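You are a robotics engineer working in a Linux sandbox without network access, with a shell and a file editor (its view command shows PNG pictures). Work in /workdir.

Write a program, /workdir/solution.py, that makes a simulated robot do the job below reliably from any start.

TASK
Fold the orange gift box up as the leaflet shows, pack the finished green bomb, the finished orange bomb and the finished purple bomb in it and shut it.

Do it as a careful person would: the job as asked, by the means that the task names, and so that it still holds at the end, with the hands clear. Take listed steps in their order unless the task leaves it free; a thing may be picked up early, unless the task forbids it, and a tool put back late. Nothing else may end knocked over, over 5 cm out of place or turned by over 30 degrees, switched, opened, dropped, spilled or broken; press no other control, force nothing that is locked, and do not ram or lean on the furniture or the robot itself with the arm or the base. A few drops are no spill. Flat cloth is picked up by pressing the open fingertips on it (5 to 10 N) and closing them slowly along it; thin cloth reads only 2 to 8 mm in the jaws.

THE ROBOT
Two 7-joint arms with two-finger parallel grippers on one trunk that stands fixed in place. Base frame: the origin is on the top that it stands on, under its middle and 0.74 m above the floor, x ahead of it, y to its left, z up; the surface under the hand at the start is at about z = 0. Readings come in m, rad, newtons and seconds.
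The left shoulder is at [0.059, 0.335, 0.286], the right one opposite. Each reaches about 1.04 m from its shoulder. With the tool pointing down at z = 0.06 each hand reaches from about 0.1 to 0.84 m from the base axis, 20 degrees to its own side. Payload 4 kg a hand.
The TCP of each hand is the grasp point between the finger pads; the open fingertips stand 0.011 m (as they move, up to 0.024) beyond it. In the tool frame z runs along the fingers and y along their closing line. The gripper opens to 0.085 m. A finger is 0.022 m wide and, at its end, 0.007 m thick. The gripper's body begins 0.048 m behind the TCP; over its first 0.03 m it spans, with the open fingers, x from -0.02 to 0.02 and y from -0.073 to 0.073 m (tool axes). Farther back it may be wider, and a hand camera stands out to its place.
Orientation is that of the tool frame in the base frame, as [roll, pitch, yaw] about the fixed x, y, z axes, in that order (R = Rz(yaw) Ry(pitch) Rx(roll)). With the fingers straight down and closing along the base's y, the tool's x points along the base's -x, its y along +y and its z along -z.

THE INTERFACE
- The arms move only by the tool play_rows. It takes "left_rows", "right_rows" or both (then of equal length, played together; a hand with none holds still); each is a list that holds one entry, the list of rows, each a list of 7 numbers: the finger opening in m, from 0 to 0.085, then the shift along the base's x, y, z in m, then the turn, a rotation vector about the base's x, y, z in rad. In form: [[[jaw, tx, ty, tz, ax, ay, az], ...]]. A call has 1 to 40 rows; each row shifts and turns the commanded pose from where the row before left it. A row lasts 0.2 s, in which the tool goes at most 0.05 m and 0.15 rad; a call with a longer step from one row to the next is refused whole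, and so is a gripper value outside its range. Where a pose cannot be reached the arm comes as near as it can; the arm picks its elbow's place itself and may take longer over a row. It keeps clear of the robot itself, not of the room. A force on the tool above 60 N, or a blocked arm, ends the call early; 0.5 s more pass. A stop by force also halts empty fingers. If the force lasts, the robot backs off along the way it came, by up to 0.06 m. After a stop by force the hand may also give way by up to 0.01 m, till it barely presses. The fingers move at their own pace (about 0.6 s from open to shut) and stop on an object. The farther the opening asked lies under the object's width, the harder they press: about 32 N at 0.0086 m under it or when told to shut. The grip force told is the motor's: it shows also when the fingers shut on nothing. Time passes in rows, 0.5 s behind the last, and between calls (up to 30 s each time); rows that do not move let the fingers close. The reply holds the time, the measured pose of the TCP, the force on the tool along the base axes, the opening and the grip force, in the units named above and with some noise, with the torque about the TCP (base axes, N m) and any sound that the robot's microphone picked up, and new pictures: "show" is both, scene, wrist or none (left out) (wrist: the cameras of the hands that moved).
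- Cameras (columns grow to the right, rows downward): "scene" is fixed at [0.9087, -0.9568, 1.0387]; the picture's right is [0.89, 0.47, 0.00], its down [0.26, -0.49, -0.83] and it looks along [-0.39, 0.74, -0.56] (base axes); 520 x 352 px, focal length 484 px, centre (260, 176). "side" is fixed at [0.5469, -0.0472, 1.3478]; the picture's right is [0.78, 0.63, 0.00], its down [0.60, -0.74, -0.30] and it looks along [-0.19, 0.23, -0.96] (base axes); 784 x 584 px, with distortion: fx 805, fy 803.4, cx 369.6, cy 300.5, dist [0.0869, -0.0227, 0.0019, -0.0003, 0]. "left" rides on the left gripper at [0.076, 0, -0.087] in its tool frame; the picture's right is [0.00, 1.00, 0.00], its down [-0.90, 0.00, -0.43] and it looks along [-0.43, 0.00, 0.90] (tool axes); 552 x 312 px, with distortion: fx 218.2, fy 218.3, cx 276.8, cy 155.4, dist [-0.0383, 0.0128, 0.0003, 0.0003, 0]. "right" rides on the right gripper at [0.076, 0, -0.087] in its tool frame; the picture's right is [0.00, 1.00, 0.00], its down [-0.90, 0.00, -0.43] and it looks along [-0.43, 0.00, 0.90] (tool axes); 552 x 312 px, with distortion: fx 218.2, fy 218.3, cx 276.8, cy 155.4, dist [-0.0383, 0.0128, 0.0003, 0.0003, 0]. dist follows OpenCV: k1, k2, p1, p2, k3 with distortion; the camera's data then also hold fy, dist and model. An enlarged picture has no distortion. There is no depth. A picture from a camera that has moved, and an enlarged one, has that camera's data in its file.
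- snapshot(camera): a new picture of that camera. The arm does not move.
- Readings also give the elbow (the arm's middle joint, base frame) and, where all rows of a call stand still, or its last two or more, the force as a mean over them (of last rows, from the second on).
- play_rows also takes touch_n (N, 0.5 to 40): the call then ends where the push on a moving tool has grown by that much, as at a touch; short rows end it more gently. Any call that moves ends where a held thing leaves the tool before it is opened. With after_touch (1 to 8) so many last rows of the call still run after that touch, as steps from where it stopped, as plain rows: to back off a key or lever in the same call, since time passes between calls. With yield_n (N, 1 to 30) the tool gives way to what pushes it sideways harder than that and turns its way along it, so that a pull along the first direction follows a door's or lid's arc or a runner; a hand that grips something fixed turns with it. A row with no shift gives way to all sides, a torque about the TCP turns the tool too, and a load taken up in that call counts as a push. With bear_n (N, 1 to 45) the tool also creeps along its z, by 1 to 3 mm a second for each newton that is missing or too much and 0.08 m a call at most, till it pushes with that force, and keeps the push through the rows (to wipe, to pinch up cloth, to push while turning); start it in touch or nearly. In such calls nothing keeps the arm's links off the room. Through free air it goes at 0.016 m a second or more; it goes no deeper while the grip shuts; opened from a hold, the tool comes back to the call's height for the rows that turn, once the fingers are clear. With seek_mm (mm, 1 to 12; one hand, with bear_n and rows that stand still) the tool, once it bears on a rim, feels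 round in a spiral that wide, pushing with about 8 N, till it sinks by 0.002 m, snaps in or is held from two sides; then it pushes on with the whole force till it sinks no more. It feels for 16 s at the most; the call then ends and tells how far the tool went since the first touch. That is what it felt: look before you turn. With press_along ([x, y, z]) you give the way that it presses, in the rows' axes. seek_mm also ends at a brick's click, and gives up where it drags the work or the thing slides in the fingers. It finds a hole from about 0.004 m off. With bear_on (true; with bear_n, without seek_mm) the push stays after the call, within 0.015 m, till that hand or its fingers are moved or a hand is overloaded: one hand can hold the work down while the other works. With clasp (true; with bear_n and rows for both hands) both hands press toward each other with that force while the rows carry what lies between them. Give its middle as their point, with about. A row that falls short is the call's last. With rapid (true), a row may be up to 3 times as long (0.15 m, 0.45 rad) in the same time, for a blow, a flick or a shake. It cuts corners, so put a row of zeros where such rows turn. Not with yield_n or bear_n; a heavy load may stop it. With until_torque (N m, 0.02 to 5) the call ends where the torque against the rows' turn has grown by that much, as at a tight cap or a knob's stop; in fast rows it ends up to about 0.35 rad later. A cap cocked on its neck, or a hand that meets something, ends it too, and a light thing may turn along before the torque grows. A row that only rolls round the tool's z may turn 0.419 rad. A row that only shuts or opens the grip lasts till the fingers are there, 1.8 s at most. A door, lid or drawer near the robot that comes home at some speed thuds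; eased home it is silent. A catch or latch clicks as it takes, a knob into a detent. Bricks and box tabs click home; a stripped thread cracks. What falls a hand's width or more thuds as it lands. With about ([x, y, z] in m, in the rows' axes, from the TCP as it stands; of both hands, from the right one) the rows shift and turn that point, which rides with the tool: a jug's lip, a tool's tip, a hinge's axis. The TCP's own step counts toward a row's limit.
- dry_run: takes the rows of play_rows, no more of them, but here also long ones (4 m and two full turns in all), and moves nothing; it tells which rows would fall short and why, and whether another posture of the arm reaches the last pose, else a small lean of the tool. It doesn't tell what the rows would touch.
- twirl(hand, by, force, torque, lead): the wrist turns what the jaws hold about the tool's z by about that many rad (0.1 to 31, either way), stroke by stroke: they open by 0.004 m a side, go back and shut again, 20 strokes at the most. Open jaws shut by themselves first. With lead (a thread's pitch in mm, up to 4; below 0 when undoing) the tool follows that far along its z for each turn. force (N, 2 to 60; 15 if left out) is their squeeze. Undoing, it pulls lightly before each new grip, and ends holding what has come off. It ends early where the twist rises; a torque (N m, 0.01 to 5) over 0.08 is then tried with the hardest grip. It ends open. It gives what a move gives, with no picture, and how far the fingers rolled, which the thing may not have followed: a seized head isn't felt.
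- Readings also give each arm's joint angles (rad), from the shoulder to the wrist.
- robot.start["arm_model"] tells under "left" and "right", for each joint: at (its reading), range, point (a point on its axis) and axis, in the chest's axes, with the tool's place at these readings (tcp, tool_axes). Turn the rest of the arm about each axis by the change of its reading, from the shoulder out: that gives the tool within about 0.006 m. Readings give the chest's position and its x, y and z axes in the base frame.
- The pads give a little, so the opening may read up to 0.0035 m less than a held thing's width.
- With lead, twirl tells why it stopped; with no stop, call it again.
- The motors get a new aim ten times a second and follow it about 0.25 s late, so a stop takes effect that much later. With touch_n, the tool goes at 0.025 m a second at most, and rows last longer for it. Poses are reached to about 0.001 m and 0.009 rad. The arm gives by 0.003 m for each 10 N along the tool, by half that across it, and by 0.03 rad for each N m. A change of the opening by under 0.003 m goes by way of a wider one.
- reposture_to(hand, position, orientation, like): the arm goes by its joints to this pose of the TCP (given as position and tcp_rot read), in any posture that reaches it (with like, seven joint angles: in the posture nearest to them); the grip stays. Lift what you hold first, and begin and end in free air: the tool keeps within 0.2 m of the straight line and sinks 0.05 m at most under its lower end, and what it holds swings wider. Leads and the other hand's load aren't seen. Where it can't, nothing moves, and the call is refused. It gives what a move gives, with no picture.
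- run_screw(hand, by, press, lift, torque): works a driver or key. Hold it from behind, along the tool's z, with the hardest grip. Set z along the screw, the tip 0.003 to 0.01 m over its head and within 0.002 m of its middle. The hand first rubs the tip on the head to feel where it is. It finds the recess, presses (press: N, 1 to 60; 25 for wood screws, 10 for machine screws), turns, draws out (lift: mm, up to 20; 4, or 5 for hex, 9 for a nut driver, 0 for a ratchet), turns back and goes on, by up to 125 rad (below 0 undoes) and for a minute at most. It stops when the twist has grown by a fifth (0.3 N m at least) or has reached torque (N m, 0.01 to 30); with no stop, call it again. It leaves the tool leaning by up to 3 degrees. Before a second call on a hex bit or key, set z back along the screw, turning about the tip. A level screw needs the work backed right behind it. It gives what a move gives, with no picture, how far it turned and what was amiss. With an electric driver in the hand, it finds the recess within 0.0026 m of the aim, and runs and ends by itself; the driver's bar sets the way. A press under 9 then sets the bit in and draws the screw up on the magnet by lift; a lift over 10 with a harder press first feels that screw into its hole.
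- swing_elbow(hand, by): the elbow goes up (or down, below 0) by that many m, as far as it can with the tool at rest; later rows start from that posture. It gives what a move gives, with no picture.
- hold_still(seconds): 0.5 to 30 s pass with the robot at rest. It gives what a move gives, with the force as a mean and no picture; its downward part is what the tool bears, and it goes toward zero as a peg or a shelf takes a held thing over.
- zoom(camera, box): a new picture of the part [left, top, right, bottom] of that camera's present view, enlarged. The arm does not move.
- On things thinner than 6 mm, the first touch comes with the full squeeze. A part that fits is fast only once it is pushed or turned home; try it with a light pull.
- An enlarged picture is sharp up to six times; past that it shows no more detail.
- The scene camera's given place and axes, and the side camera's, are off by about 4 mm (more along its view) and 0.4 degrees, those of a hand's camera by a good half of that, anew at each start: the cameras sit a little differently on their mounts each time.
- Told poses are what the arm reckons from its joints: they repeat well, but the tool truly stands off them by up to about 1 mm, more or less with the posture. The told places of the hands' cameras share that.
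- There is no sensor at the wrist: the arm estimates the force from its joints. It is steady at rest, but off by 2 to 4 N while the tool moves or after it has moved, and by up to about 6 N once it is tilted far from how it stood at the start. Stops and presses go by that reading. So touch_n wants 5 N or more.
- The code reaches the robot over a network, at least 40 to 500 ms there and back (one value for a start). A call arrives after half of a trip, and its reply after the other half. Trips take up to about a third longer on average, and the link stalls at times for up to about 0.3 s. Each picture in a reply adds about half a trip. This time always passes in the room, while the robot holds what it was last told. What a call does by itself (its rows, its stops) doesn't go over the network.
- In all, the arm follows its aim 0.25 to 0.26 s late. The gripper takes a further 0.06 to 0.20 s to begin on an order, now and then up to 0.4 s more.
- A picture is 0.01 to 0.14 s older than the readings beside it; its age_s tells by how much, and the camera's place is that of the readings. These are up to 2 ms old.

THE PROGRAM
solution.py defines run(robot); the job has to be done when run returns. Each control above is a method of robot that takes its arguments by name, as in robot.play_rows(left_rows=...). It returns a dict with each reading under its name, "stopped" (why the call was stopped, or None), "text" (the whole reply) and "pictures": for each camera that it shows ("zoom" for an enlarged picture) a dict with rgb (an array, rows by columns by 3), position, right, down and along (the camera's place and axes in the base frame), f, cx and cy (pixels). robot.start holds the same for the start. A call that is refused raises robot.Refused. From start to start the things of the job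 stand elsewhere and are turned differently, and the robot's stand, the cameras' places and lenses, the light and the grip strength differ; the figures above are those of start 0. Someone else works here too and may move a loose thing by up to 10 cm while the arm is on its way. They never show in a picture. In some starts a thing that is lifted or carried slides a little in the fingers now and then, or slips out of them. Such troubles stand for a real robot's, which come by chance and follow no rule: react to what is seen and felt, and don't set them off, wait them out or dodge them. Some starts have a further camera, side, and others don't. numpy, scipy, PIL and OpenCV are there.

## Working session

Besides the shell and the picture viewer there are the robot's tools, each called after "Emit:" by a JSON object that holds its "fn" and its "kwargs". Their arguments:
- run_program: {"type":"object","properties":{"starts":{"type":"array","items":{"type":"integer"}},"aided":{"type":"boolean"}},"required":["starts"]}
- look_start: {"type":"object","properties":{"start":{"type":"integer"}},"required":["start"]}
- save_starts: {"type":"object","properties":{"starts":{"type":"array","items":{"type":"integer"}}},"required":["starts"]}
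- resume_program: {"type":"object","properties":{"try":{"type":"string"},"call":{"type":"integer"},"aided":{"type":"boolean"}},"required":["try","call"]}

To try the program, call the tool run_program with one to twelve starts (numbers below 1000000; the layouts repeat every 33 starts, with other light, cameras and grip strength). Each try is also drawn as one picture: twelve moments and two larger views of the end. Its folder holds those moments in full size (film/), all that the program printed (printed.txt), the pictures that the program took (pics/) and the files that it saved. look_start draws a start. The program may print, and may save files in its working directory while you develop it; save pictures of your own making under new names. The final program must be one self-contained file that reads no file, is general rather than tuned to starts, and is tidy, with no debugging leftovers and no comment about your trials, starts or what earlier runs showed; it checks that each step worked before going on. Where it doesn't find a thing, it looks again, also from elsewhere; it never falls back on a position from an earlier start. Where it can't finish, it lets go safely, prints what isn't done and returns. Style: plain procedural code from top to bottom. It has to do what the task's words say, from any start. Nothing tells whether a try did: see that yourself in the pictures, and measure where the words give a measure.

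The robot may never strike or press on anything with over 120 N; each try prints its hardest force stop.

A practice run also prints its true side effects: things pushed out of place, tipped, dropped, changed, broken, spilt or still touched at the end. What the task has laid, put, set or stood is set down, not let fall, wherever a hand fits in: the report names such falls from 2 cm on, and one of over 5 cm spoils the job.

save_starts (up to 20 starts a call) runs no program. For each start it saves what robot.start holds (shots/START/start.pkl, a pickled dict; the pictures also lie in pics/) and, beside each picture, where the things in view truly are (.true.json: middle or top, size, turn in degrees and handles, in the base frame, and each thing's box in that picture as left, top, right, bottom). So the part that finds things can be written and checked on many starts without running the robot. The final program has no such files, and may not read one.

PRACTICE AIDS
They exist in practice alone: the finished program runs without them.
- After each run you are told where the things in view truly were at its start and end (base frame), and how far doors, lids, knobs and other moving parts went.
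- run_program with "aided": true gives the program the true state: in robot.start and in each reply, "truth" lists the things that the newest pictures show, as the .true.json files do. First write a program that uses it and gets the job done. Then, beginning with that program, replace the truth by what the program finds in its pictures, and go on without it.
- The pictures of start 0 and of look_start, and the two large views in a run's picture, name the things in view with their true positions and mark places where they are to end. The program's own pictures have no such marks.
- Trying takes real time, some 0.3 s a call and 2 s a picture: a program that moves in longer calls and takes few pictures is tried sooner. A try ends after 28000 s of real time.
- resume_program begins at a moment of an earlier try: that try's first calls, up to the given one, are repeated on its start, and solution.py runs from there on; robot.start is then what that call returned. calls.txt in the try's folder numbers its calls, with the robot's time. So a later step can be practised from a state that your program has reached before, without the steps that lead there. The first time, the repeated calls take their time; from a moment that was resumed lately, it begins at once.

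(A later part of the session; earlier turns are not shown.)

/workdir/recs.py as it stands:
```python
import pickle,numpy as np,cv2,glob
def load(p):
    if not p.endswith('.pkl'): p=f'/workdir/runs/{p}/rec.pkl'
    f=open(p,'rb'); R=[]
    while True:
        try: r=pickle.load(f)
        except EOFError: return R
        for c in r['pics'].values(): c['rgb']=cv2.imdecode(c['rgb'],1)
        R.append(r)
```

View /workdir/v/a.png

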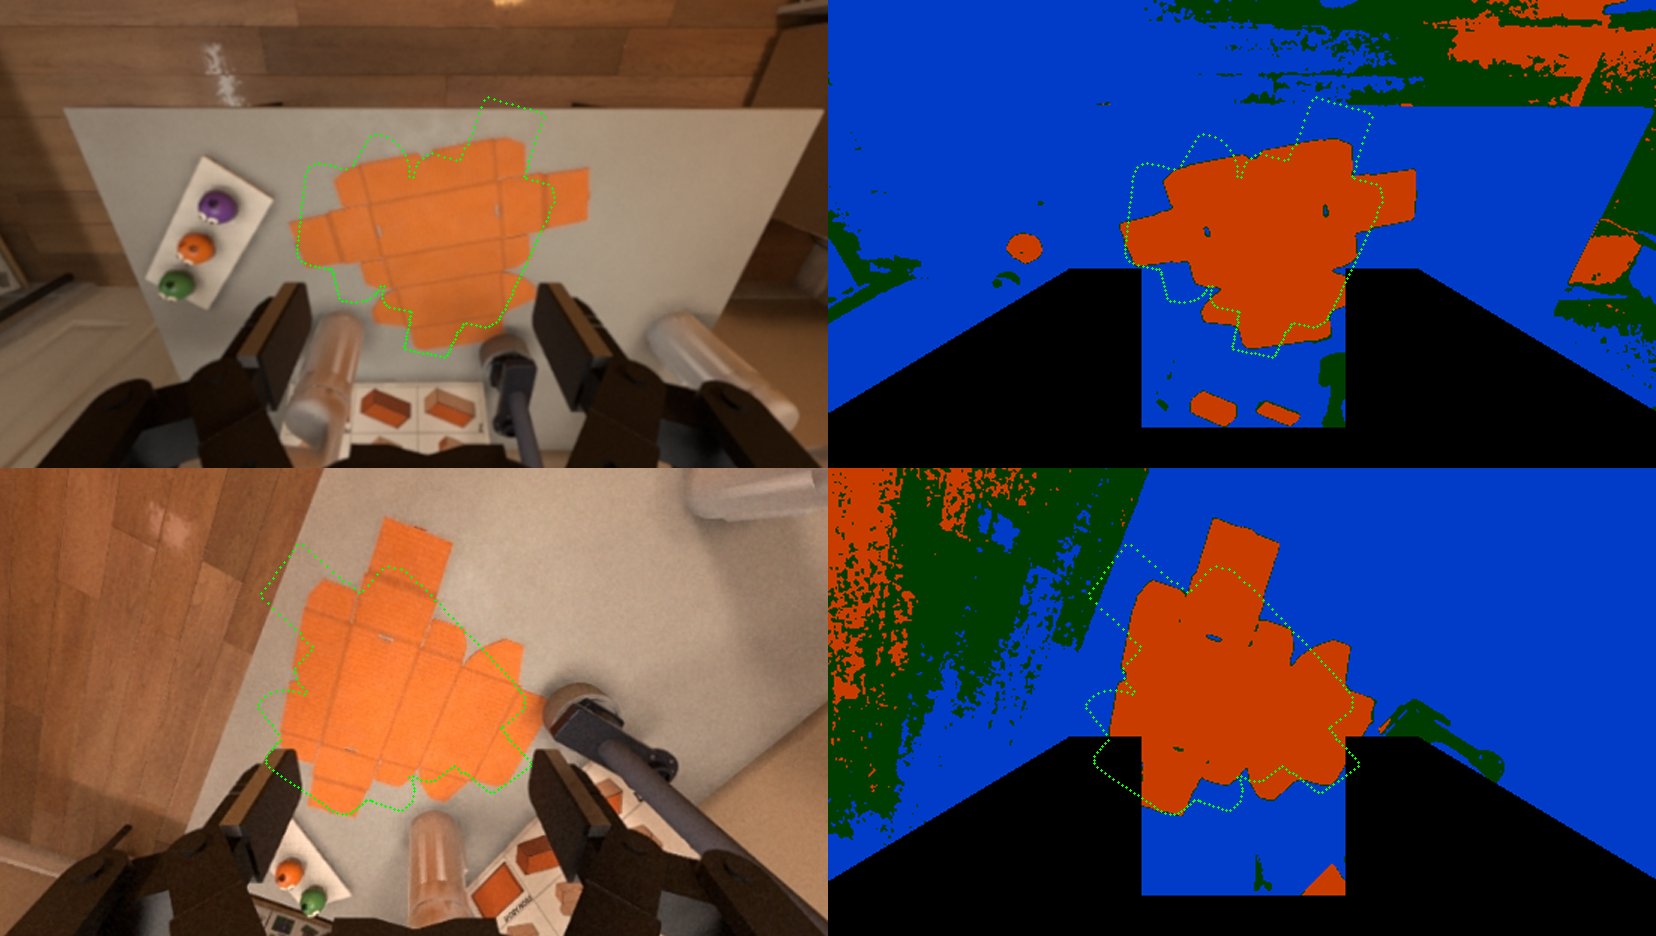

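```bash
cd /workdir && wc -l src/*.py aided.py vt.py recs.py && cat src/a_core.py src/b_model.py
```

```text
  233 src/a_core.py
   74 src/b_model.py
   21 src/c_see.py
  252 src/c_track.py
  215 src/d_fold.py
  246 src/d_place.py
   42 src/dev.py
   73 src/e_pack.py
   67 src/f_shut.py
  188 src/g_main.py
   58 aided.py
   46 vt.py
    9 recs.py
 1524 total
import re
from types import SimpleNamespace

import cv2
import numpy as np
from scipy import ndimage, optimize
from scipy.spatial.transform import Rotation

HANDS = ('left', 'right')
SHOULDER = {'left': np.array([60., 330., 286.]), 'right': np.array([60., -330., 286.])}
UPPER_ARM, FOREARM, WRIST_BACK = 421., 314., 309.5

# The robot, its latest readings, the hands' commanded poses and what is known of the scene.
S = SimpleNamespace(robot=None, last=None, aim={}, holder=None, clicked=False, rehearsal=None,
                    box=None, angles={}, mounts={}, bombs={}, table=None, things=[], robot_parts=[])


class Failed(Exception):
    """A step could not be done."""


# ---------------------------------------------------------------- geometry (mm and degrees)

def sin(a):
    return np.sin(np.radians(a))


def cos(a):
    return np.cos(np.radians(a))


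def angle_of(x, y):
    return np.degrees(np.arctan2(y, x))


def wrap(a):
    return (a + 180) % 360 - 180


def turn(x=0., y=0., z=0.):
    return cv2.Rodrigues(np.radians([x, y, z]))[0]


def pointing_down(yaw):
    return np.array([[cos(yaw), sin(yaw), 0], [sin(yaw), -cos(yaw), 0], [0, 0, -1.]])


def to_world(points, box=None):
    x, y, yaw = S.box if box is None else box
    return np.asarray(points, float) @ turn(z=yaw).T + [x, y, 0]


def to_box(points, box=None):
    x, y, yaw = S.box if box is None else box
    return (np.asarray(points, float) - [x, y, 0]) @ turn(z=yaw)


def tip_length(gap):
    """How far the fingertips stand beyond the TCP."""
    return 24 - np.sqrt(57 ** 2 - 5 ** 2) + np.sqrt(57 ** 2 - (gap / 2 - 5) ** 2)


def world_pose(point, axes, gap=0., x=0., y=0.):
    """The pose (TCP, axes, opening) that puts the point (x, y) of the fingertips' plane at `point`."""
    return np.asarray(point, float) - axes @ [x, y, tip_length(gap)], axes, gap


def at(side, X, Y, Z, yaw=-90, lean=0, fwd=0, gap=0, x=0, y=0):
    """A pose in the box's frame, mirrored for side -1; the hand leans outward by `lean` and to the front by `fwd`."""
    axes = turn(z=S.box[2]) @ turn(y=side * lean) @ turn(x=fwd) @ pointing_down(yaw if side > 0 else 180 - yaw)
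    return world_pose(to_world([side * X, Y, Z]), axes, gap, x, side * y)


def ready(side):
    """Where a hand waits beside the box and has it in view."""
    return at(side, 200, -50, 230, yaw=-20, lean=20, gap=85)


def backed(pose, distance):
    """The pose drawn back along the fingers."""
    return pose[0] - distance * pose[1][:, 2], pose[1], pose[2]


def shifted(pose, dx=0., dy=0., dz=0., gap=None):
    return pose[0] + [dx, dy, dz], pose[1], pose[2] if gap is None else gap


# ---------------------------------------------------------------- motion

def measured(hand):
    axes = Rotation.from_euler('xyz', S.last[hand + '_tcp_rot']).as_matrix()
    return 1000 * np.array(S.last[hand + '_position']), axes, 1000 * S.last[hand + '_finger_gap']


def tip(hand):
    """Where the fingertips' middle is, in the box's frame."""
    place, axes, gap = measured(hand)
    return to_box(place + axes[:, 2] * tip_length(gap))


def force(hand):
    return np.array(S.last[hand + '_contact_force']) @ turn(z=S.box[2])


def sync(hand):
    place, axes, gap = measured(hand)
    S.aim[hand] = place, axes, S.aim[hand][2] if hand in S.aim else min(max(gap, 0), 85)


def split(hand, pose):
    """A pose's tilt (a rotation vector) and yaw, the yaw unwound as the wrist has to hold it."""
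    place, axes, _ = pose
    yaw = angle_of(axes[0, 0] - axes[1, 1], axes[1, 0] + axes[0, 1])
    reach = place - WRIST_BACK * axes[:, 2] - SHOULDER[hand]
    outward = angle_of(reach[0], reach[1])
    tilt = Rotation.from_matrix(axes @ pointing_down(yaw).T).as_rotvec(degrees=True)
    return tilt, outward + wrap(yaw - outward)


def rows_for(keys, step):
    """Rows that take the hands through keys: dicts of hand -> pose, with 'rows' for a least number of rows."""
    hands = [hand for hand in HANDS if any(hand in key for key in keys)]
    rows, owners = {hand: [] for hand in hands}, []
    now = {hand: S.aim[hand] for hand in hands}
    for index, key in enumerate(keys):
        count, ends = key.get('rows', 1), {}
        for hand in hands:
            a, b = now[hand], key.get(hand, now[hand])
            (tilt_a, yaw_a), (tilt_b, yaw_b) = split(hand, a), split(hand, b)
            ends[hand] = a, b, tilt_a, tilt_b, yaw_a, yaw_b
            swing = np.linalg.norm(tilt_b - tilt_a) + abs(yaw_b - yaw_a)
            count = max(count, int(np.ceil(max(np.linalg.norm(b[0] - a[0]) / key.get('step', step), swing / 8) - 1e-6)))
        for hand in hands:
            a, b, tilt_a, tilt_b, yaw_a, yaw_b = ends[hand]
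            before = a[1]
            for t in np.arange(1, count + 1) / count:
                axes = turn(*(tilt_a + t * (tilt_b - tilt_a))) @ pointing_down(yaw_a + t * (yaw_b - yaw_a))
                gap = np.clip(a[2] + t * (b[2] - a[2]), 0, 85)
                spin = Rotation.from_matrix(axes @ before.T).as_rotvec()
                rows[hand].append([float(v) for v in (gap / 1000, *(b[0] - a[0]) / count / 1000, *spin)])
                before = axes
            now[hand] = b
        owners += [index] * count
    return rows, now, owners


def play(keys, step=40, carrying=False, roughly=False, **options):
    """Move through the keys. Returns whether a touch (or the loss of what is carried) ended the move; fails on other stops."""
    if S.rehearsal is not None:
        S.rehearsal += keys
        return False
    rows, ends, owners = rows_for(keys, step)
    for first in range(0, len(owners), 40):
        S.last = S.robot.play_rows(**{hand + '_rows': [rows[hand][first:first + 40]] for hand in rows}, **options)
        dbg_note(S.last)
        S.clicked |= 'click' in S.last['text']
        why = S.last['stopped'] or ('a pose is out of reach' if 'short by' in S.last['text'] else None)
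        if not why:
            continue
        dbg_stop(why)
        for hand in rows:
            sync(hand)
        if roughly and not S.last['stopped']:
            return False
        if 'held thing' in why and not carrying:
            row = re.search(r'row (\d+)', why)
            done = owners[min(first + (int(row.group(1)) - 1 if row else 0), len(owners) - 1)]
            goals = {hand: pose for key in keys[:done + 1] for hand, pose in key.items() if hand in HANDS}
            return play([{**keys[done], **goals}] + keys[done + 1:], step, False, roughly, **options)
        if 'held thing' in why or 'changed by' in why:
            return True
        raise Failed(why)
    S.aim.update(ends)
    return False


def move(hand, poses, **options):
    """Move one hand through poses; a pair (pose, n) takes n rows at least."""
    return play([{hand: p[0], 'rows': p[1]} if len(p) == 2 else {hand: p} for p in poses], **options)


def wait(seconds):
    if S.rehearsal is None:
        S.last = S.robot.hold_still(seconds=seconds)
        dbg_note(S.last)


def touch(hand, pose, newtons=6):
    """Creep toward the pose until something is felt; tells whether it was."""
    return move(hand, [pose], step=2, touch_n=newtons)


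def hold_down(hand, pose, way, newtons=35):
    """Come by way of some poses, press the card onto the table and keep pressing while the other hand works."""
    move(hand, way + [backed(pose, 16)])
    if S.rehearsal is not None:
        S.rehearsal += [{'pressed': pose[0] + pose[1] @ [0, y * pose[2] / 2, 24]} for y in (1, -1)]
        return
    if not touch(hand, backed(pose, -12)):
        raise Failed('the card was not felt under the hand')
    still = [[S.aim[hand][2] / 1000] + [0.] * 6] * 6
    S.last = S.robot.play_rows(**{hand + '_rows': [still]}, bear_n=newtons, bear_on=True, press_along=[0, 0, -1])
    sync(hand)
    S.holder = hand, way
    dbg('hold', hand)


def let_go():
    """Take the pressing hand off the card and back the way it came."""
    if S.holder:
        (hand, way), S.holder = S.holder, None
        move(hand, [(shifted(S.aim[hand], dz=20), 3)])
        sync(hand)
        move(hand, way[::-1] + [ready(1 if hand == arm(1) else -1)])


def begin(robot):
    S.robot, S.last, S.aim = robot, robot.start, {}
    for hand in HANDS:
        sync(hand)


def arm(side):
    """The hand on that side of the box."""
    return HANDS[0 if side * sin(S.box[2]) > 0 else 1]


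def go_home():
    """Bring each hand in front of its shoulder, with the elbow up and the wrist in the middle of its range."""
    for hand in sorted(HANDS, key=lambda hand: abs(measured(hand)[0][1] - SHOULDER[hand][1])):
        S.last = S.robot.reposture_to(hand=hand, position=[0.38, SHOULDER[hand][1] / 1000, 0.32], orientation=[np.pi, 0., 0.],
                                      like=[0., 0.1, 0., 1.65, 0., 1.4, 0.])
        sync(hand)


# ---------------------------------------------------------------- the box's shape

HALF_CARD = 1.25


def make_panels():
    """The blank's panels: name -> (parent, a point on the crease, the crease's axis, outline), as the blank lies flat.

    The floor's own angle is its tilt off the table, which it has while the creased back wall lies flat."""
    def both(points):
        return points + [(-x, y) for x, y in points[::-1]]

    panels = {
        'floor': (None, (0, 51), (-1, 0), both([(107, -51), (107, 51)])),
        'front': ('floor', (0, -51), (-1, 0), both([(104, -119), (104, -51)])),
        'back': ('floor', (0, 51), (1, 0), both([(104, 51), (104, 119.2)])),
        'lid': ('back', (0, 119.2), (1, 0), both([(98.5, 119.2), (98.5, 218.1)])),
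        'tuck': ('lid', (0, 218.1), (1, 0), both([(94, 218.1), (94, 260), (87.5, 275.5), (72, 282)]))}
    ear = [(104, 54), (151.5, 54), (151.5, 102), (130, 117), (104, 117)]
    wing = [(96.3, 123), (104, 123), (128, 129), (148, 146), (158, 165), (158, 193), (99, 214), (96.3, 214)]
    for side in (1, -1):
        for name, parent, crease, outline in (
                (('ear', side, 1), 'back', 104, ear),
                (('ear', side, -1), 'front', 104, [(x, -y) for x, y in ear]),
                (('wing', side), 'lid', 96.3, wing),
                (('outer', side), 'floor', 107, [(107, -52.5), (175.5, -52.5), (175.5, 52.5), (107, 52.5)]),
                (('top', side), ('outer', side), 175.5, [(175.5, -49), (181.4, -49), (181.4, 49), (175.5, 49)]),
                (('inner', side), ('top', side), 181.4, [(181.4, -49), (248.5, -46), (248.5, 46), (181.4, 49)])):
            panels[name] = parent, (side * crease, 0), (0, -side), [(side * x, y) for x, y in outline]
    return panels


PANELS = make_panels()


def frames(angles):
    """Each panel's axes and shift from the flat blank to the box's frame, with the creases at these angles."""
    placed = {None: (np.eye(3), np.array([0, 0, HALF_CARD]))}
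    for name, (parent, point, axis, _) in PANELS.items():
        axes, shift = placed[parent]
        if angles.get(name):
            bend, point = turn(*np.multiply(axis, angles[name])), np.array([*point, 0.])
            axes, shift = axes @ bend, shift + axes @ (point - bend @ point)
        placed[name] = axes, shift
    return np.array([placed[name][0] for name in PANELS]), np.array([placed[name][1] for name in PANELS])


def folded(angles):
    """Each panel's outline in the box's frame."""
    return {name: np.array(PANELS[name][3]) @ axes[:, :2].T + shift for name, axes, shift in zip(PANELS, *frames(angles))}


def hangs_on(panel, crease):
    return panel is not None and (panel == crease or hangs_on(PANELS[panel][0], crease))


def along_outline(outline, spacing):
    """Points along a closed outline, and the direction of the edge at each."""
    points, directions = [], []
    for a, b in zip(outline, np.roll(outline, -1, 0)):
        length = np.linalg.norm(b - a)
        count = max(round(length / spacing), 1)
        points.append(a + (np.arange(count)[:, None] + 0.5) / count * (b - a))
        directions.append(np.tile((b - a) / length, (count, 1)))
    return np.concatenate(points), np.concatenate(directions)


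def placed_at(points, boxes):
    """Points of the box's frame in the base frame, for many poses of the box at once."""
    c, s = cos(boxes[:, 2:]), sin(boxes[:, 2:])
    X, Y = points[:, 0], points[:, 1]
    return boxes[:, :1] + c * X - s * Y, boxes[:, 1:2] + s * X + c * Y
```

```bash
cd /workdir && cat src/c_see.py src/c_track.py vt.py recs.py
```

```text
# ---------------------------------------------------------------- maps of the table

CELL = 4.
MAP_X, MAP_Y = np.meshgrid(np.arange(-300, 800, CELL), np.arange(-850, 850, CELL), indexing='ij')


def on_map(values, x, y):
    i = np.clip(np.rint((x - MAP_X[0, 0]) / CELL).astype(int), 0, MAP_X.shape[0] - 1)
    j = np.clip(np.rint((y - MAP_Y[0, 0]) / CELL).astype(int), 0, MAP_X.shape[1] - 1)
    return values[i, j]


def distance_from(region):
    """Each cell's distance from a region, below zero inside it."""
    return CELL * (ndimage.distance_transform_edt(~region) - ndimage.distance_transform_edt(region))


def disc(x, y, radius):
    return np.hypot(MAP_X - x, MAP_Y - y) - radius


# ---------------------------------------------------------------- pictures

def project(view, points):
    """Pixel columns, rows and depths of points in the base frame."""
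    local = (points - view.place) @ view.axes
    depth = np.maximum(local[..., 2], 15)
    return view.cx + view.f * local[..., 0] / depth, view.cy + view.f * local[..., 1] / depth, depth


def pixel(image, u, v, outside=0):
    """The image's values at these places."""
    u, v = np.rint(u).astype(int), np.rint(v).astype(int)
    inside = (u >= 0) & (u < image.shape[1]) & (v >= 0) & (v < image.shape[0])
    return np.where(inside, image[v * inside, u * inside], outside)


def aim_camera(view, mount):
    """Correct the camera's told pose by a shift and a turn in its own axes."""
    place, axes = view.told
    view.place, view.axes = place + axes @ mount[:3], axes @ turn(*mount[3:])


def unhidden(view, hand):
    """The pixels that neither hand hides."""
    v, u = np.indices(view.rgb.shape[:2])
    aside = abs(u - view.cx) - 1.9 * measured(hand)[2] / 2
    free = ((v < 180 + 0.6 * np.maximum(aside - 35, 0)) | (aside < -12)) & (v < 286)
    free = (free & (view.rgb.sum(-1) > 0)).astype(np.uint8)
    tcp, axes, gap = measured(other(hand))
    balls = np.concatenate([HAND_BALLS, [[0, side * gap / 2, z, 24] for side in (1, -1) for z in (15, 40)]])
    for u, v, depth, radius in zip(*project(view, tcp + (balls[:, :3] * [1, 1, -1] + [0, 0, 24]) @ axes.T), balls[:, 3]):
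        if depth > 60:
            cv2.circle(free, (int(u), int(v)), int(view.f * (radius + 8) / depth), 0, -1)
    return cv2.erode(free, np.ones((3, 3), np.uint8)) > 0


def table_colour(view):
    """The colour of the bare table in this picture."""
    on_table = (S.table > 15) & (np.hypot(MAP_X - 250, MAP_Y) < 600)
    u, v, _ = project(view, np.stack([MAP_X, MAP_Y, 0 * MAP_X], -1)[on_table][::3])
    seen = pixel(view.free, u, v, False)
    colours = view.rgb[np.rint(v[seen]).astype(int), np.rint(u[seen]).astype(int)]
    colours = colours[colours[:, 2] >= np.median(colours[:, 2])]
    return np.median(colours, 0)


def take_view(hand):
    """A new picture of a hand's camera, without distortion, its colours measured against the table's."""
    shot = S.robot.snapshot(camera=hand)['pictures'][hand]
    dbg_shot(hand, shot)
    lens = np.array([[shot['f'], 0, shot['cx']], [0, shot.get('fy', shot['f']), shot['cy']], [0, 0, 1]])
    even = np.array([[shot['f'], 0, shot['cx']], [0, shot['f'], shot['cy']], [0, 0, 1]])
    view = SimpleNamespace(hand=hand, f=shot['f'], cx=shot['cx'], cy=shot['cy'],
                           told=(1000 * np.array(shot['position']), np.array([shot['right'], shot['down'], shot['along']]).T),
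                           rgb=cv2.undistort(np.float32(shot['rgb']), lens, np.array(shot.get('dist', np.zeros(5))), None, even))
    aim_camera(view, S.mounts[hand])
    view.free = unhidden(view, hand)
    view.colour = cv2.GaussianBlur(view.rgb / table_colour(view).astype(np.float32), (0, 0), 0.6) + 0.01
    red, green, blue = np.moveaxis(view.colour, -1, 0)
    view.chroma = (red - blue) / (red + blue + 0.1)
    card = (green < 0.68 * red) & (blue < 0.47 * red) & (red > 0.3)
    clear = ((green > 0.74 * red) | (blue > 0.6 * red)) & (red > 0.35)
    view.card = (card.astype(np.float32) - clear) * view.free
    shade = np.log(red)
    view.slopes = [cv2.Sobel(shade, cv2.CV_32F, *order) / 8 * view.free for order in ((1, 0), (0, 1))]
    return view


# ---------------------------------------------------------------- following the box

NAMES = list(PANELS)
MOVED_BY = np.array([[hangs_on(panel, crease) for crease in NAMES] for panel in NAMES])


def make_rims():
    """Points along the panels' outlines (panel, place, direction, way out), and each panel's sides as half planes."""
    rims, sides = [], []
    for index, name in enumerate(NAMES):
        outline = np.array([[x, y, 0.] for x, y in PANELS[name][3]])
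        points, directions = along_outline(outline, 9)
        outward = np.cross(directions, [0, 0, 1])
        outward *= np.sign(((points - outline.mean(0)) * outward).sum(1))[:, None]
        rims.append(np.c_[np.full(len(points), index), points, directions, outward])
        sides.append(np.resize(np.unique(np.c_[outward[:, :2], (points * outward).sum(1)].round(3), axis=0), (8, 3)))
    rims = np.concatenate(rims)
    return rims[:, 0].astype(int), rims[:, 1:4], rims[:, 4:7], rims[:, 7:], np.array(sides)


RIM_PANEL, RIM_POINT, RIM_ALONG, RIM_OUT, PANEL_SIDES = make_rims()


def posed(box, angles):
    """The panels' axes and shifts in the base frame."""
    axes, shifts = frames(angles)
    return turn(z=box[2]) @ axes, to_world(shifts, box)


def first_hit(view, pose, points):
    """How far behind each point its ray from the camera first meets the card."""
    axes, shifts = pose
    start = np.einsum('kj,kji->ki', view.place - shifts, axes)[:, None]
    rays = (points - view.place) @ axes
    share = -start[..., 2] / (rays[..., 2] + 1e-9)
    spots = start[..., :2] + share[..., None] * rays[..., :2]
    met = (spots @ PANEL_SIDES[..., :2].transpose(0, 2, 1) < PANEL_SIDES[:, None, :, 2] + 0.5).all(-1) & (share > 0)
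    return (np.where(met, share, np.inf).min(0) - 1) * np.linalg.norm(points - view.place, axis=1)


def rims_seen(view, pose, which=slice(None)):
    """The rim points' places, their ways out across the line of sight, and how far behind them the next card is."""
    axes, shifts = pose[0][RIM_PANEL[which]], pose[1][RIM_PANEL[which]]
    points, along, outward = (np.einsum('nij,nj->ni', axes, part[which]) for part in (RIM_POINT, RIM_ALONG, RIM_OUT))
    across = np.cross(points + shifts - view.place, along)
    across *= np.sign((across * outward).sum(1, keepdims=True)) / (np.linalg.norm(across, axis=1, keepdims=True) + 1e-9)
    points += shifts + HALF_CARD * axes[..., 2] * np.sign((across * axes[..., 2]).sum(1, keepdims=True))
    return points, across, np.minimum(first_hit(view, pose, points + 1.5 * across), first_hit(view, pose, points + 6 * across))


def across_picture(view, points, across):
    """Where points lie in the picture, the direction of `across` there, and the pixels that a millimetre along it makes."""
    u, v, _ = project(view, points)
    normal = (across @ view.axes)[:, :2]
    length = np.linalg.norm(normal, axis=1)
    return u, v, normal / length[:, None], view.f / ((points - view.place) @ view.axes[:, 2] * length)


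def measure_outline(view, pose, reach):
    """For the model's outline in the picture: the rim points, their places, ways out, pixels a mm and distances to the card's edge."""
    points, across, behind = rims_seen(view, pose)
    u, v, normal, scale = across_picture(view, points, across)
    offsets = np.arange(-reach - 3, reach + 3.1, 0.5)
    us, vs = np.float32(u[:, None] + offsets * normal[:, :1]), np.float32(v[:, None] + offsets * normal[:, 1:])
    chroma = cv2.remap(view.chroma, us, vs, cv2.INTER_LINEAR)
    card, free = pixel(view.card, us, vs), pixel(view.free, us, vs, False)
    drop = chroma[:, 4:-8] - chroma[:, 8:-4]
    edges = (card[:, :-12] > 0) & (card[:, 12:] < 0) & free[:, 6:-6]
    best = np.clip((drop * edges / (1 + (offsets[6:-6] / reach) ** 2)).argmax(1), 1, drop.shape[1] - 2)
    before, peak, after = (drop[np.arange(len(best)), best + step] for step in (-1, 0, 1))
    distance = offsets[6 + best] + 0.5 * np.clip((before - after) / np.minimum(2 * (before - 2 * peak + after), -1e-6), -1, 1)
    expected = np.isinf(behind) & (scale > 0) & free[:, len(offsets) // 2]
    found = expected & edges[np.arange(len(best)), best] & (peak > 0.08)
    return np.flatnonzero(found), points[found], across[found], scale[found], distance[found], expected.sum()


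def refine(views, box, angles, play_of, mount_play=(0.5, 0.05)):
    """Fit the box's pose, the creases (each within its play) and the cameras' mounts to the card's outline in the views.

    Returns these and the share of the outline that was met."""
    start = np.array([*box, *(angles.get(name, 0) for name in NAMES), *S.mounts['left'], *S.mounts['right']], float)
    stiffness = 1 / np.array([50, 50, 20, *(play_of[name] for name in NAMES), *np.tile(np.repeat(mount_play, 3), 2)]) ** 2
    state, mount_at = start.copy(), {'left': slice(-12, -6), 'right': slice(-6, None)}
    hinges, hinge_axes = (np.array([[*PANELS[name][part], 0.] for name in NAMES]) for part in (1, 2))
    for reach in (12, 12, 8, 8, 5, 5, 3, 3, 3):
        pose = posed(state[:3], dict(zip(NAMES, state[3:])))
        hinge, hinge_axis = np.einsum('kij,kj->ki', pose[0], hinges) + pose[1], np.einsum('kij,kj->ki', pose[0], hinge_axes)
        normal, pull, met, total = np.diag(stiffness), stiffness * (start - state), 0, 0
        for view in views:
            aim_camera(view, state[mount_at[view.hand]])
            rim, points, across, scale, distance, expected = measure_outline(view, pose, reach)
            slope = np.zeros((len(rim), len(state)))
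            slope[:, :2] = across[:, :2]
            slope[:, 2] = np.radians(np.cross(points - [*state[:2], 0], across)[:, 2])
            slope[:, 3:-12] = np.radians((np.cross(points[:, None] - hinge, across[:, None]) * hinge_axis).sum(-1)) * MOVED_BY[RIM_PANEL[rim]]
            slope[:, mount_at[view.hand]] = -np.c_[across @ view.axes, np.radians(np.cross(points - view.place, across) @ view.axes)]
            slope *= scale[:, None]
            weight = 1 / (1 + (3.5 * distance / reach) ** 2)
            normal += (slope.T * weight) @ slope
            pull += (slope.T * weight) @ distance
            met, total = met + (abs(distance) < 1.5).sum(), total + expected
        state += np.linalg.solve(normal, pull)
    return state[:3], dict(zip(NAMES, state[3:])), {hand: state[mount_at[hand]] for hand in HANDS}, met / max(total, 1)


def card_mask(view, pose):
    mask = np.zeros(view.card.shape, np.uint8)
    for name, axes, shift in zip(NAMES, *pose):
        u, v, _ = project(view, np.array(PANELS[name][3]) @ axes[:, :2].T + shift)
        cv2.fillConvexPoly(mask, np.int32(np.c_[u, v] * 8), 1, shift=3)
    return mask


def likeness(views, box, angles, inner=()):
    """How well a shape covers the card in the views, and how well the edges of its `inner` panels show against card behind them."""
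    pose, total = posed(box, angles), 0
    rims = np.flatnonzero(np.isin(RIM_PANEL, [NAMES.index(name) for name in inner]))
    for view in views:
        total += cv2.sumElems(view.card * card_mask(view, pose))[0]
        if inner:
            points, across, behind = rims_seen(view, pose, rims)
            u, v, normal, scale = across_picture(view, points, across)
            steep = np.max([abs(sum(pixel(slope, u + off * normal[:, 0], v + off * normal[:, 1]) * part for slope, part in zip(view.slopes, normal.T)))
                            for off in (-1, 0, 1)], 0)
            shown = (behind > 8) & pixel(view.free, u, v, False)
            total += 25 * (np.minimum(steep / 0.06, 1) - 0.45)[shown].sum()
    return total


def seek_box(views, box, angles, reach, swing, unsure=()):
    """The pose near `box` in which the panels that do not hang on an unsure crease lie best on card."""
    points = np.concatenate([0.93 * along_outline(outline, 32)[0] + 0.07 * outline.mean(0) for name, outline in folded(angles).items()
                             if not any(hangs_on(name, crease) for crease in unsure if crease != 'floor')])
    start = np.array(box, float)
    for reach, step, swing, swing_step in ((reach, 10 + reach / 40, swing, 5 + swing / 60), (12, 3, 6, 1.5)):
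        shifts, best = np.arange(-reach, reach + 1, step), []
        for yaw in np.arange(-swing, swing + 1, swing_step):
            boxes = box + lattice(shifts, shifts, [yaw])
            spots = np.stack(np.broadcast_arrays(*placed_at(points, boxes), points[:, 2]), -1)
            cover = sum(pixel(view.card, *project(view, spots)[:2]).mean(-1) for view in views) / len(views) - apart(boxes, start) / (6 * max(reach, 300))
            best.append((cover.max(), *boxes[cover.argmax()]))
        box = np.array(max(best)[1:])
    return box


def seek_creases(views, box, angles, hoped):
    """The angles of the creases in `hoped` that suit the views best, searched from where they were and from where they should be."""
    inner = [name for name in hoped if name[0] in ('ear', 'wing', 'inner') or name == 'tuck']
    turns = [{name: 1} for name in hoped if name != 'floor']
    turns += [{name: 1, child: way} for name in hoped for child in hoped if PANELS[child][0] == name for way in [1 if name == 'floor' else -1]]

    def climbed(angles):
        for steps in (np.arange(-120, 121, 6), np.arange(-18, 19, 3), np.arange(-4, 5)):
            for ways in turns:
                tries = [{**angles, **{name: angles[name] + way * step for name, way in ways.items()}} for step in sorted(steps, key=abs)]
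                angles = max((shape for shape in tries if all(RANGES[name][0] <= shape[name] <= RANGES[name][1] for name in ways) or shape == angles),
                             key=lambda shape: likeness(views, box, shape, inner if len(ways) == 1 and [*ways][0] in inner else ()))
        return angles

    return max(climbed({**angles, **hoped}), climbed(angles), key=lambda shape: likeness(views, box, shape, inner))


RANGES = {name: (-60, 125) if name[0] in ('ear', 'wing') or name in ('lid', 'tuck') else (0, 45 if name == 'floor' else 112) for name in NAMES}


def follow(views, hoped={}, reach=130):
    """Find the box's pose and its creases anew; `hoped` tells which creases were worked on and to what angles. Returns the share of the outline met."""
    box, angles = S.box, {name: S.angles.get(name, 0) for name in NAMES}
    play_of = {name: 15 if name in hoped else 0.01 if name == 'floor' else 2.5 for name in NAMES}
    fits = []
    for moved in (False, True):
        if moved:
            box = seek_box(views, S.box, angles, reach, 60, hoped)
        shape = seek_creases(views, box, angles, hoped) if hoped else angles
        fit = refine(views, box, shape, play_of)
        if hoped:
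            fit = refine(views, fit[0], seek_creases(views, fit[0], {**angles, **{name: fit[1][name] for name in hoped}}, hoped), play_of)
        fits.append(fit)
        if fit[3] > 0.7:
            break
    S.box, S.angles, _, met = max(fits, key=lambda fit: fit[3])
    return met
"""offline vision test: vt.py RUN [indices to draw]"""
import sys,glob,time,os
from recs import *; from mont import mont
src=''.join(open(f).read() for f in sorted(glob.glob('/workdir/src/[a-y]_*.py')))
exec(src)
np.set_printoptions(precision=1,suppress=True,linewidth=200)
def dbg_shot(*a): pass
def dbg(*a): pass
exec([l for l in open('aided.py') if l.startswith('TABLES')][0])
class Fake:
    def snapshot(self,camera): return {'pictures':{camera:self.r['pics'][camera]}}
def set_rec(r):
    S.robot=Fake(); S.robot.r=r; S.last={}
    for h,(p,ax,g) in r['hands'].items():
        S.last.update({h+'_position':p/1000,h+'_tcp_rot':Rotation.from_matrix(ax).as_euler('xyz'),h+'_finger_gap':g/1000})
def views_of(r):
    set_rec(r); return [take_view(h) for h in r['pics']]
def true_table(box):
    n=min(TABLES,key=lambda n:apart(TABLES[n][0],box)); X,Y=MAP_X,MAP_Y
    a,e,v0=TABLES[n][1]; u,v=e-400,v0+550; cx,cy=u*cos(a)-v*sin(a),u*sin(a)+v*cos(a)
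    return -distance_from((abs((X-cx)*cos(a)+(Y-cy)*sin(a))<400)&(abs(-(X-cx)*sin(a)+(Y-cy)*cos(a))<550))
def fine_box(t):
    """true pose from the panels' centres of the flat blank"""
    return t['box']
def draw(view,box,angles,cls=False):
    im=np.uint8(np.clip(view.rgb[...,::-1],0,255)).copy()
    if cls: im=np.uint8(np.dstack([view.card<0,0*view.card+0.3*view.free,view.card>0])*200)
    im=cv2.resize(im,None,fx=1.5,fy=1.5,interpolation=cv2.INTER_CUBIC)
    p,ac,be=rims_seen(view,posed(box,angles)); u,v,_=project(view,p)
    for a,b,c in zip(u,v,be):
        if c>8: cv2.circle(im,(int((a+.5)*1.5),int((b+.5)*1.5)),1,(0,255,0) if np.isinf(c) else (255,255,0),-1)
    return im
def short(n): return n[:2].upper() if isinstance(n,str) else n[0][0].upper()+''.join('+' if k>0 else '-' for k in n[1:])
def calibrate_rec(R):
    S.mounts={h:np.zeros(6) for h in HANDS}; S.table=true_table(R[0]['truth']['box']); S.angles={}
    V=[v for r in R[:4] for v in views_of(r)]
    t=time.time(); box=seek_box(V[:2],np.array([300.,0,0]),{},400,180)
    rigid={n:.01 for n in NAMES}
    box,_,_,m0=refine(V[:2],box,{},rigid,(2.5,.25))
    S.box,_,S.mounts,m=refine(V,box,{},rigid,(2.5,.25))
    return V,m
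if __name__=='__main__':
    for run in sys.argv[1:]:
        R=load(run); t=time.time(); V,m=calibrate_rec(R); tb=R[0]['truth']['box']
        print(run,'err',(S.box-tb),'met %.2f'%m,*[np.r_[x[:3],10*x[3:]] for x in S.mounts.values()],'%.1fs'%(time.time()-t))
    mont([draw(V[i],S.box,{},c) for i in (0,5) for c in (0,1)],'v/a.png',2,1,['']*4)
import pickle,numpy as np,cv2,glob
def load(p):
    if not p.endswith('.pkl'): p=f'/workdir/runs/{p}/rec.pkl'
    f=open(p,'rb'); R=[]
    while True:
        try: r=pickle.load(f)
        except EOFError: return R
        for c in r['pics'].values(): c['rgb']=cv2.imdecode(c['rgb'],1)
        R.append(r)
```

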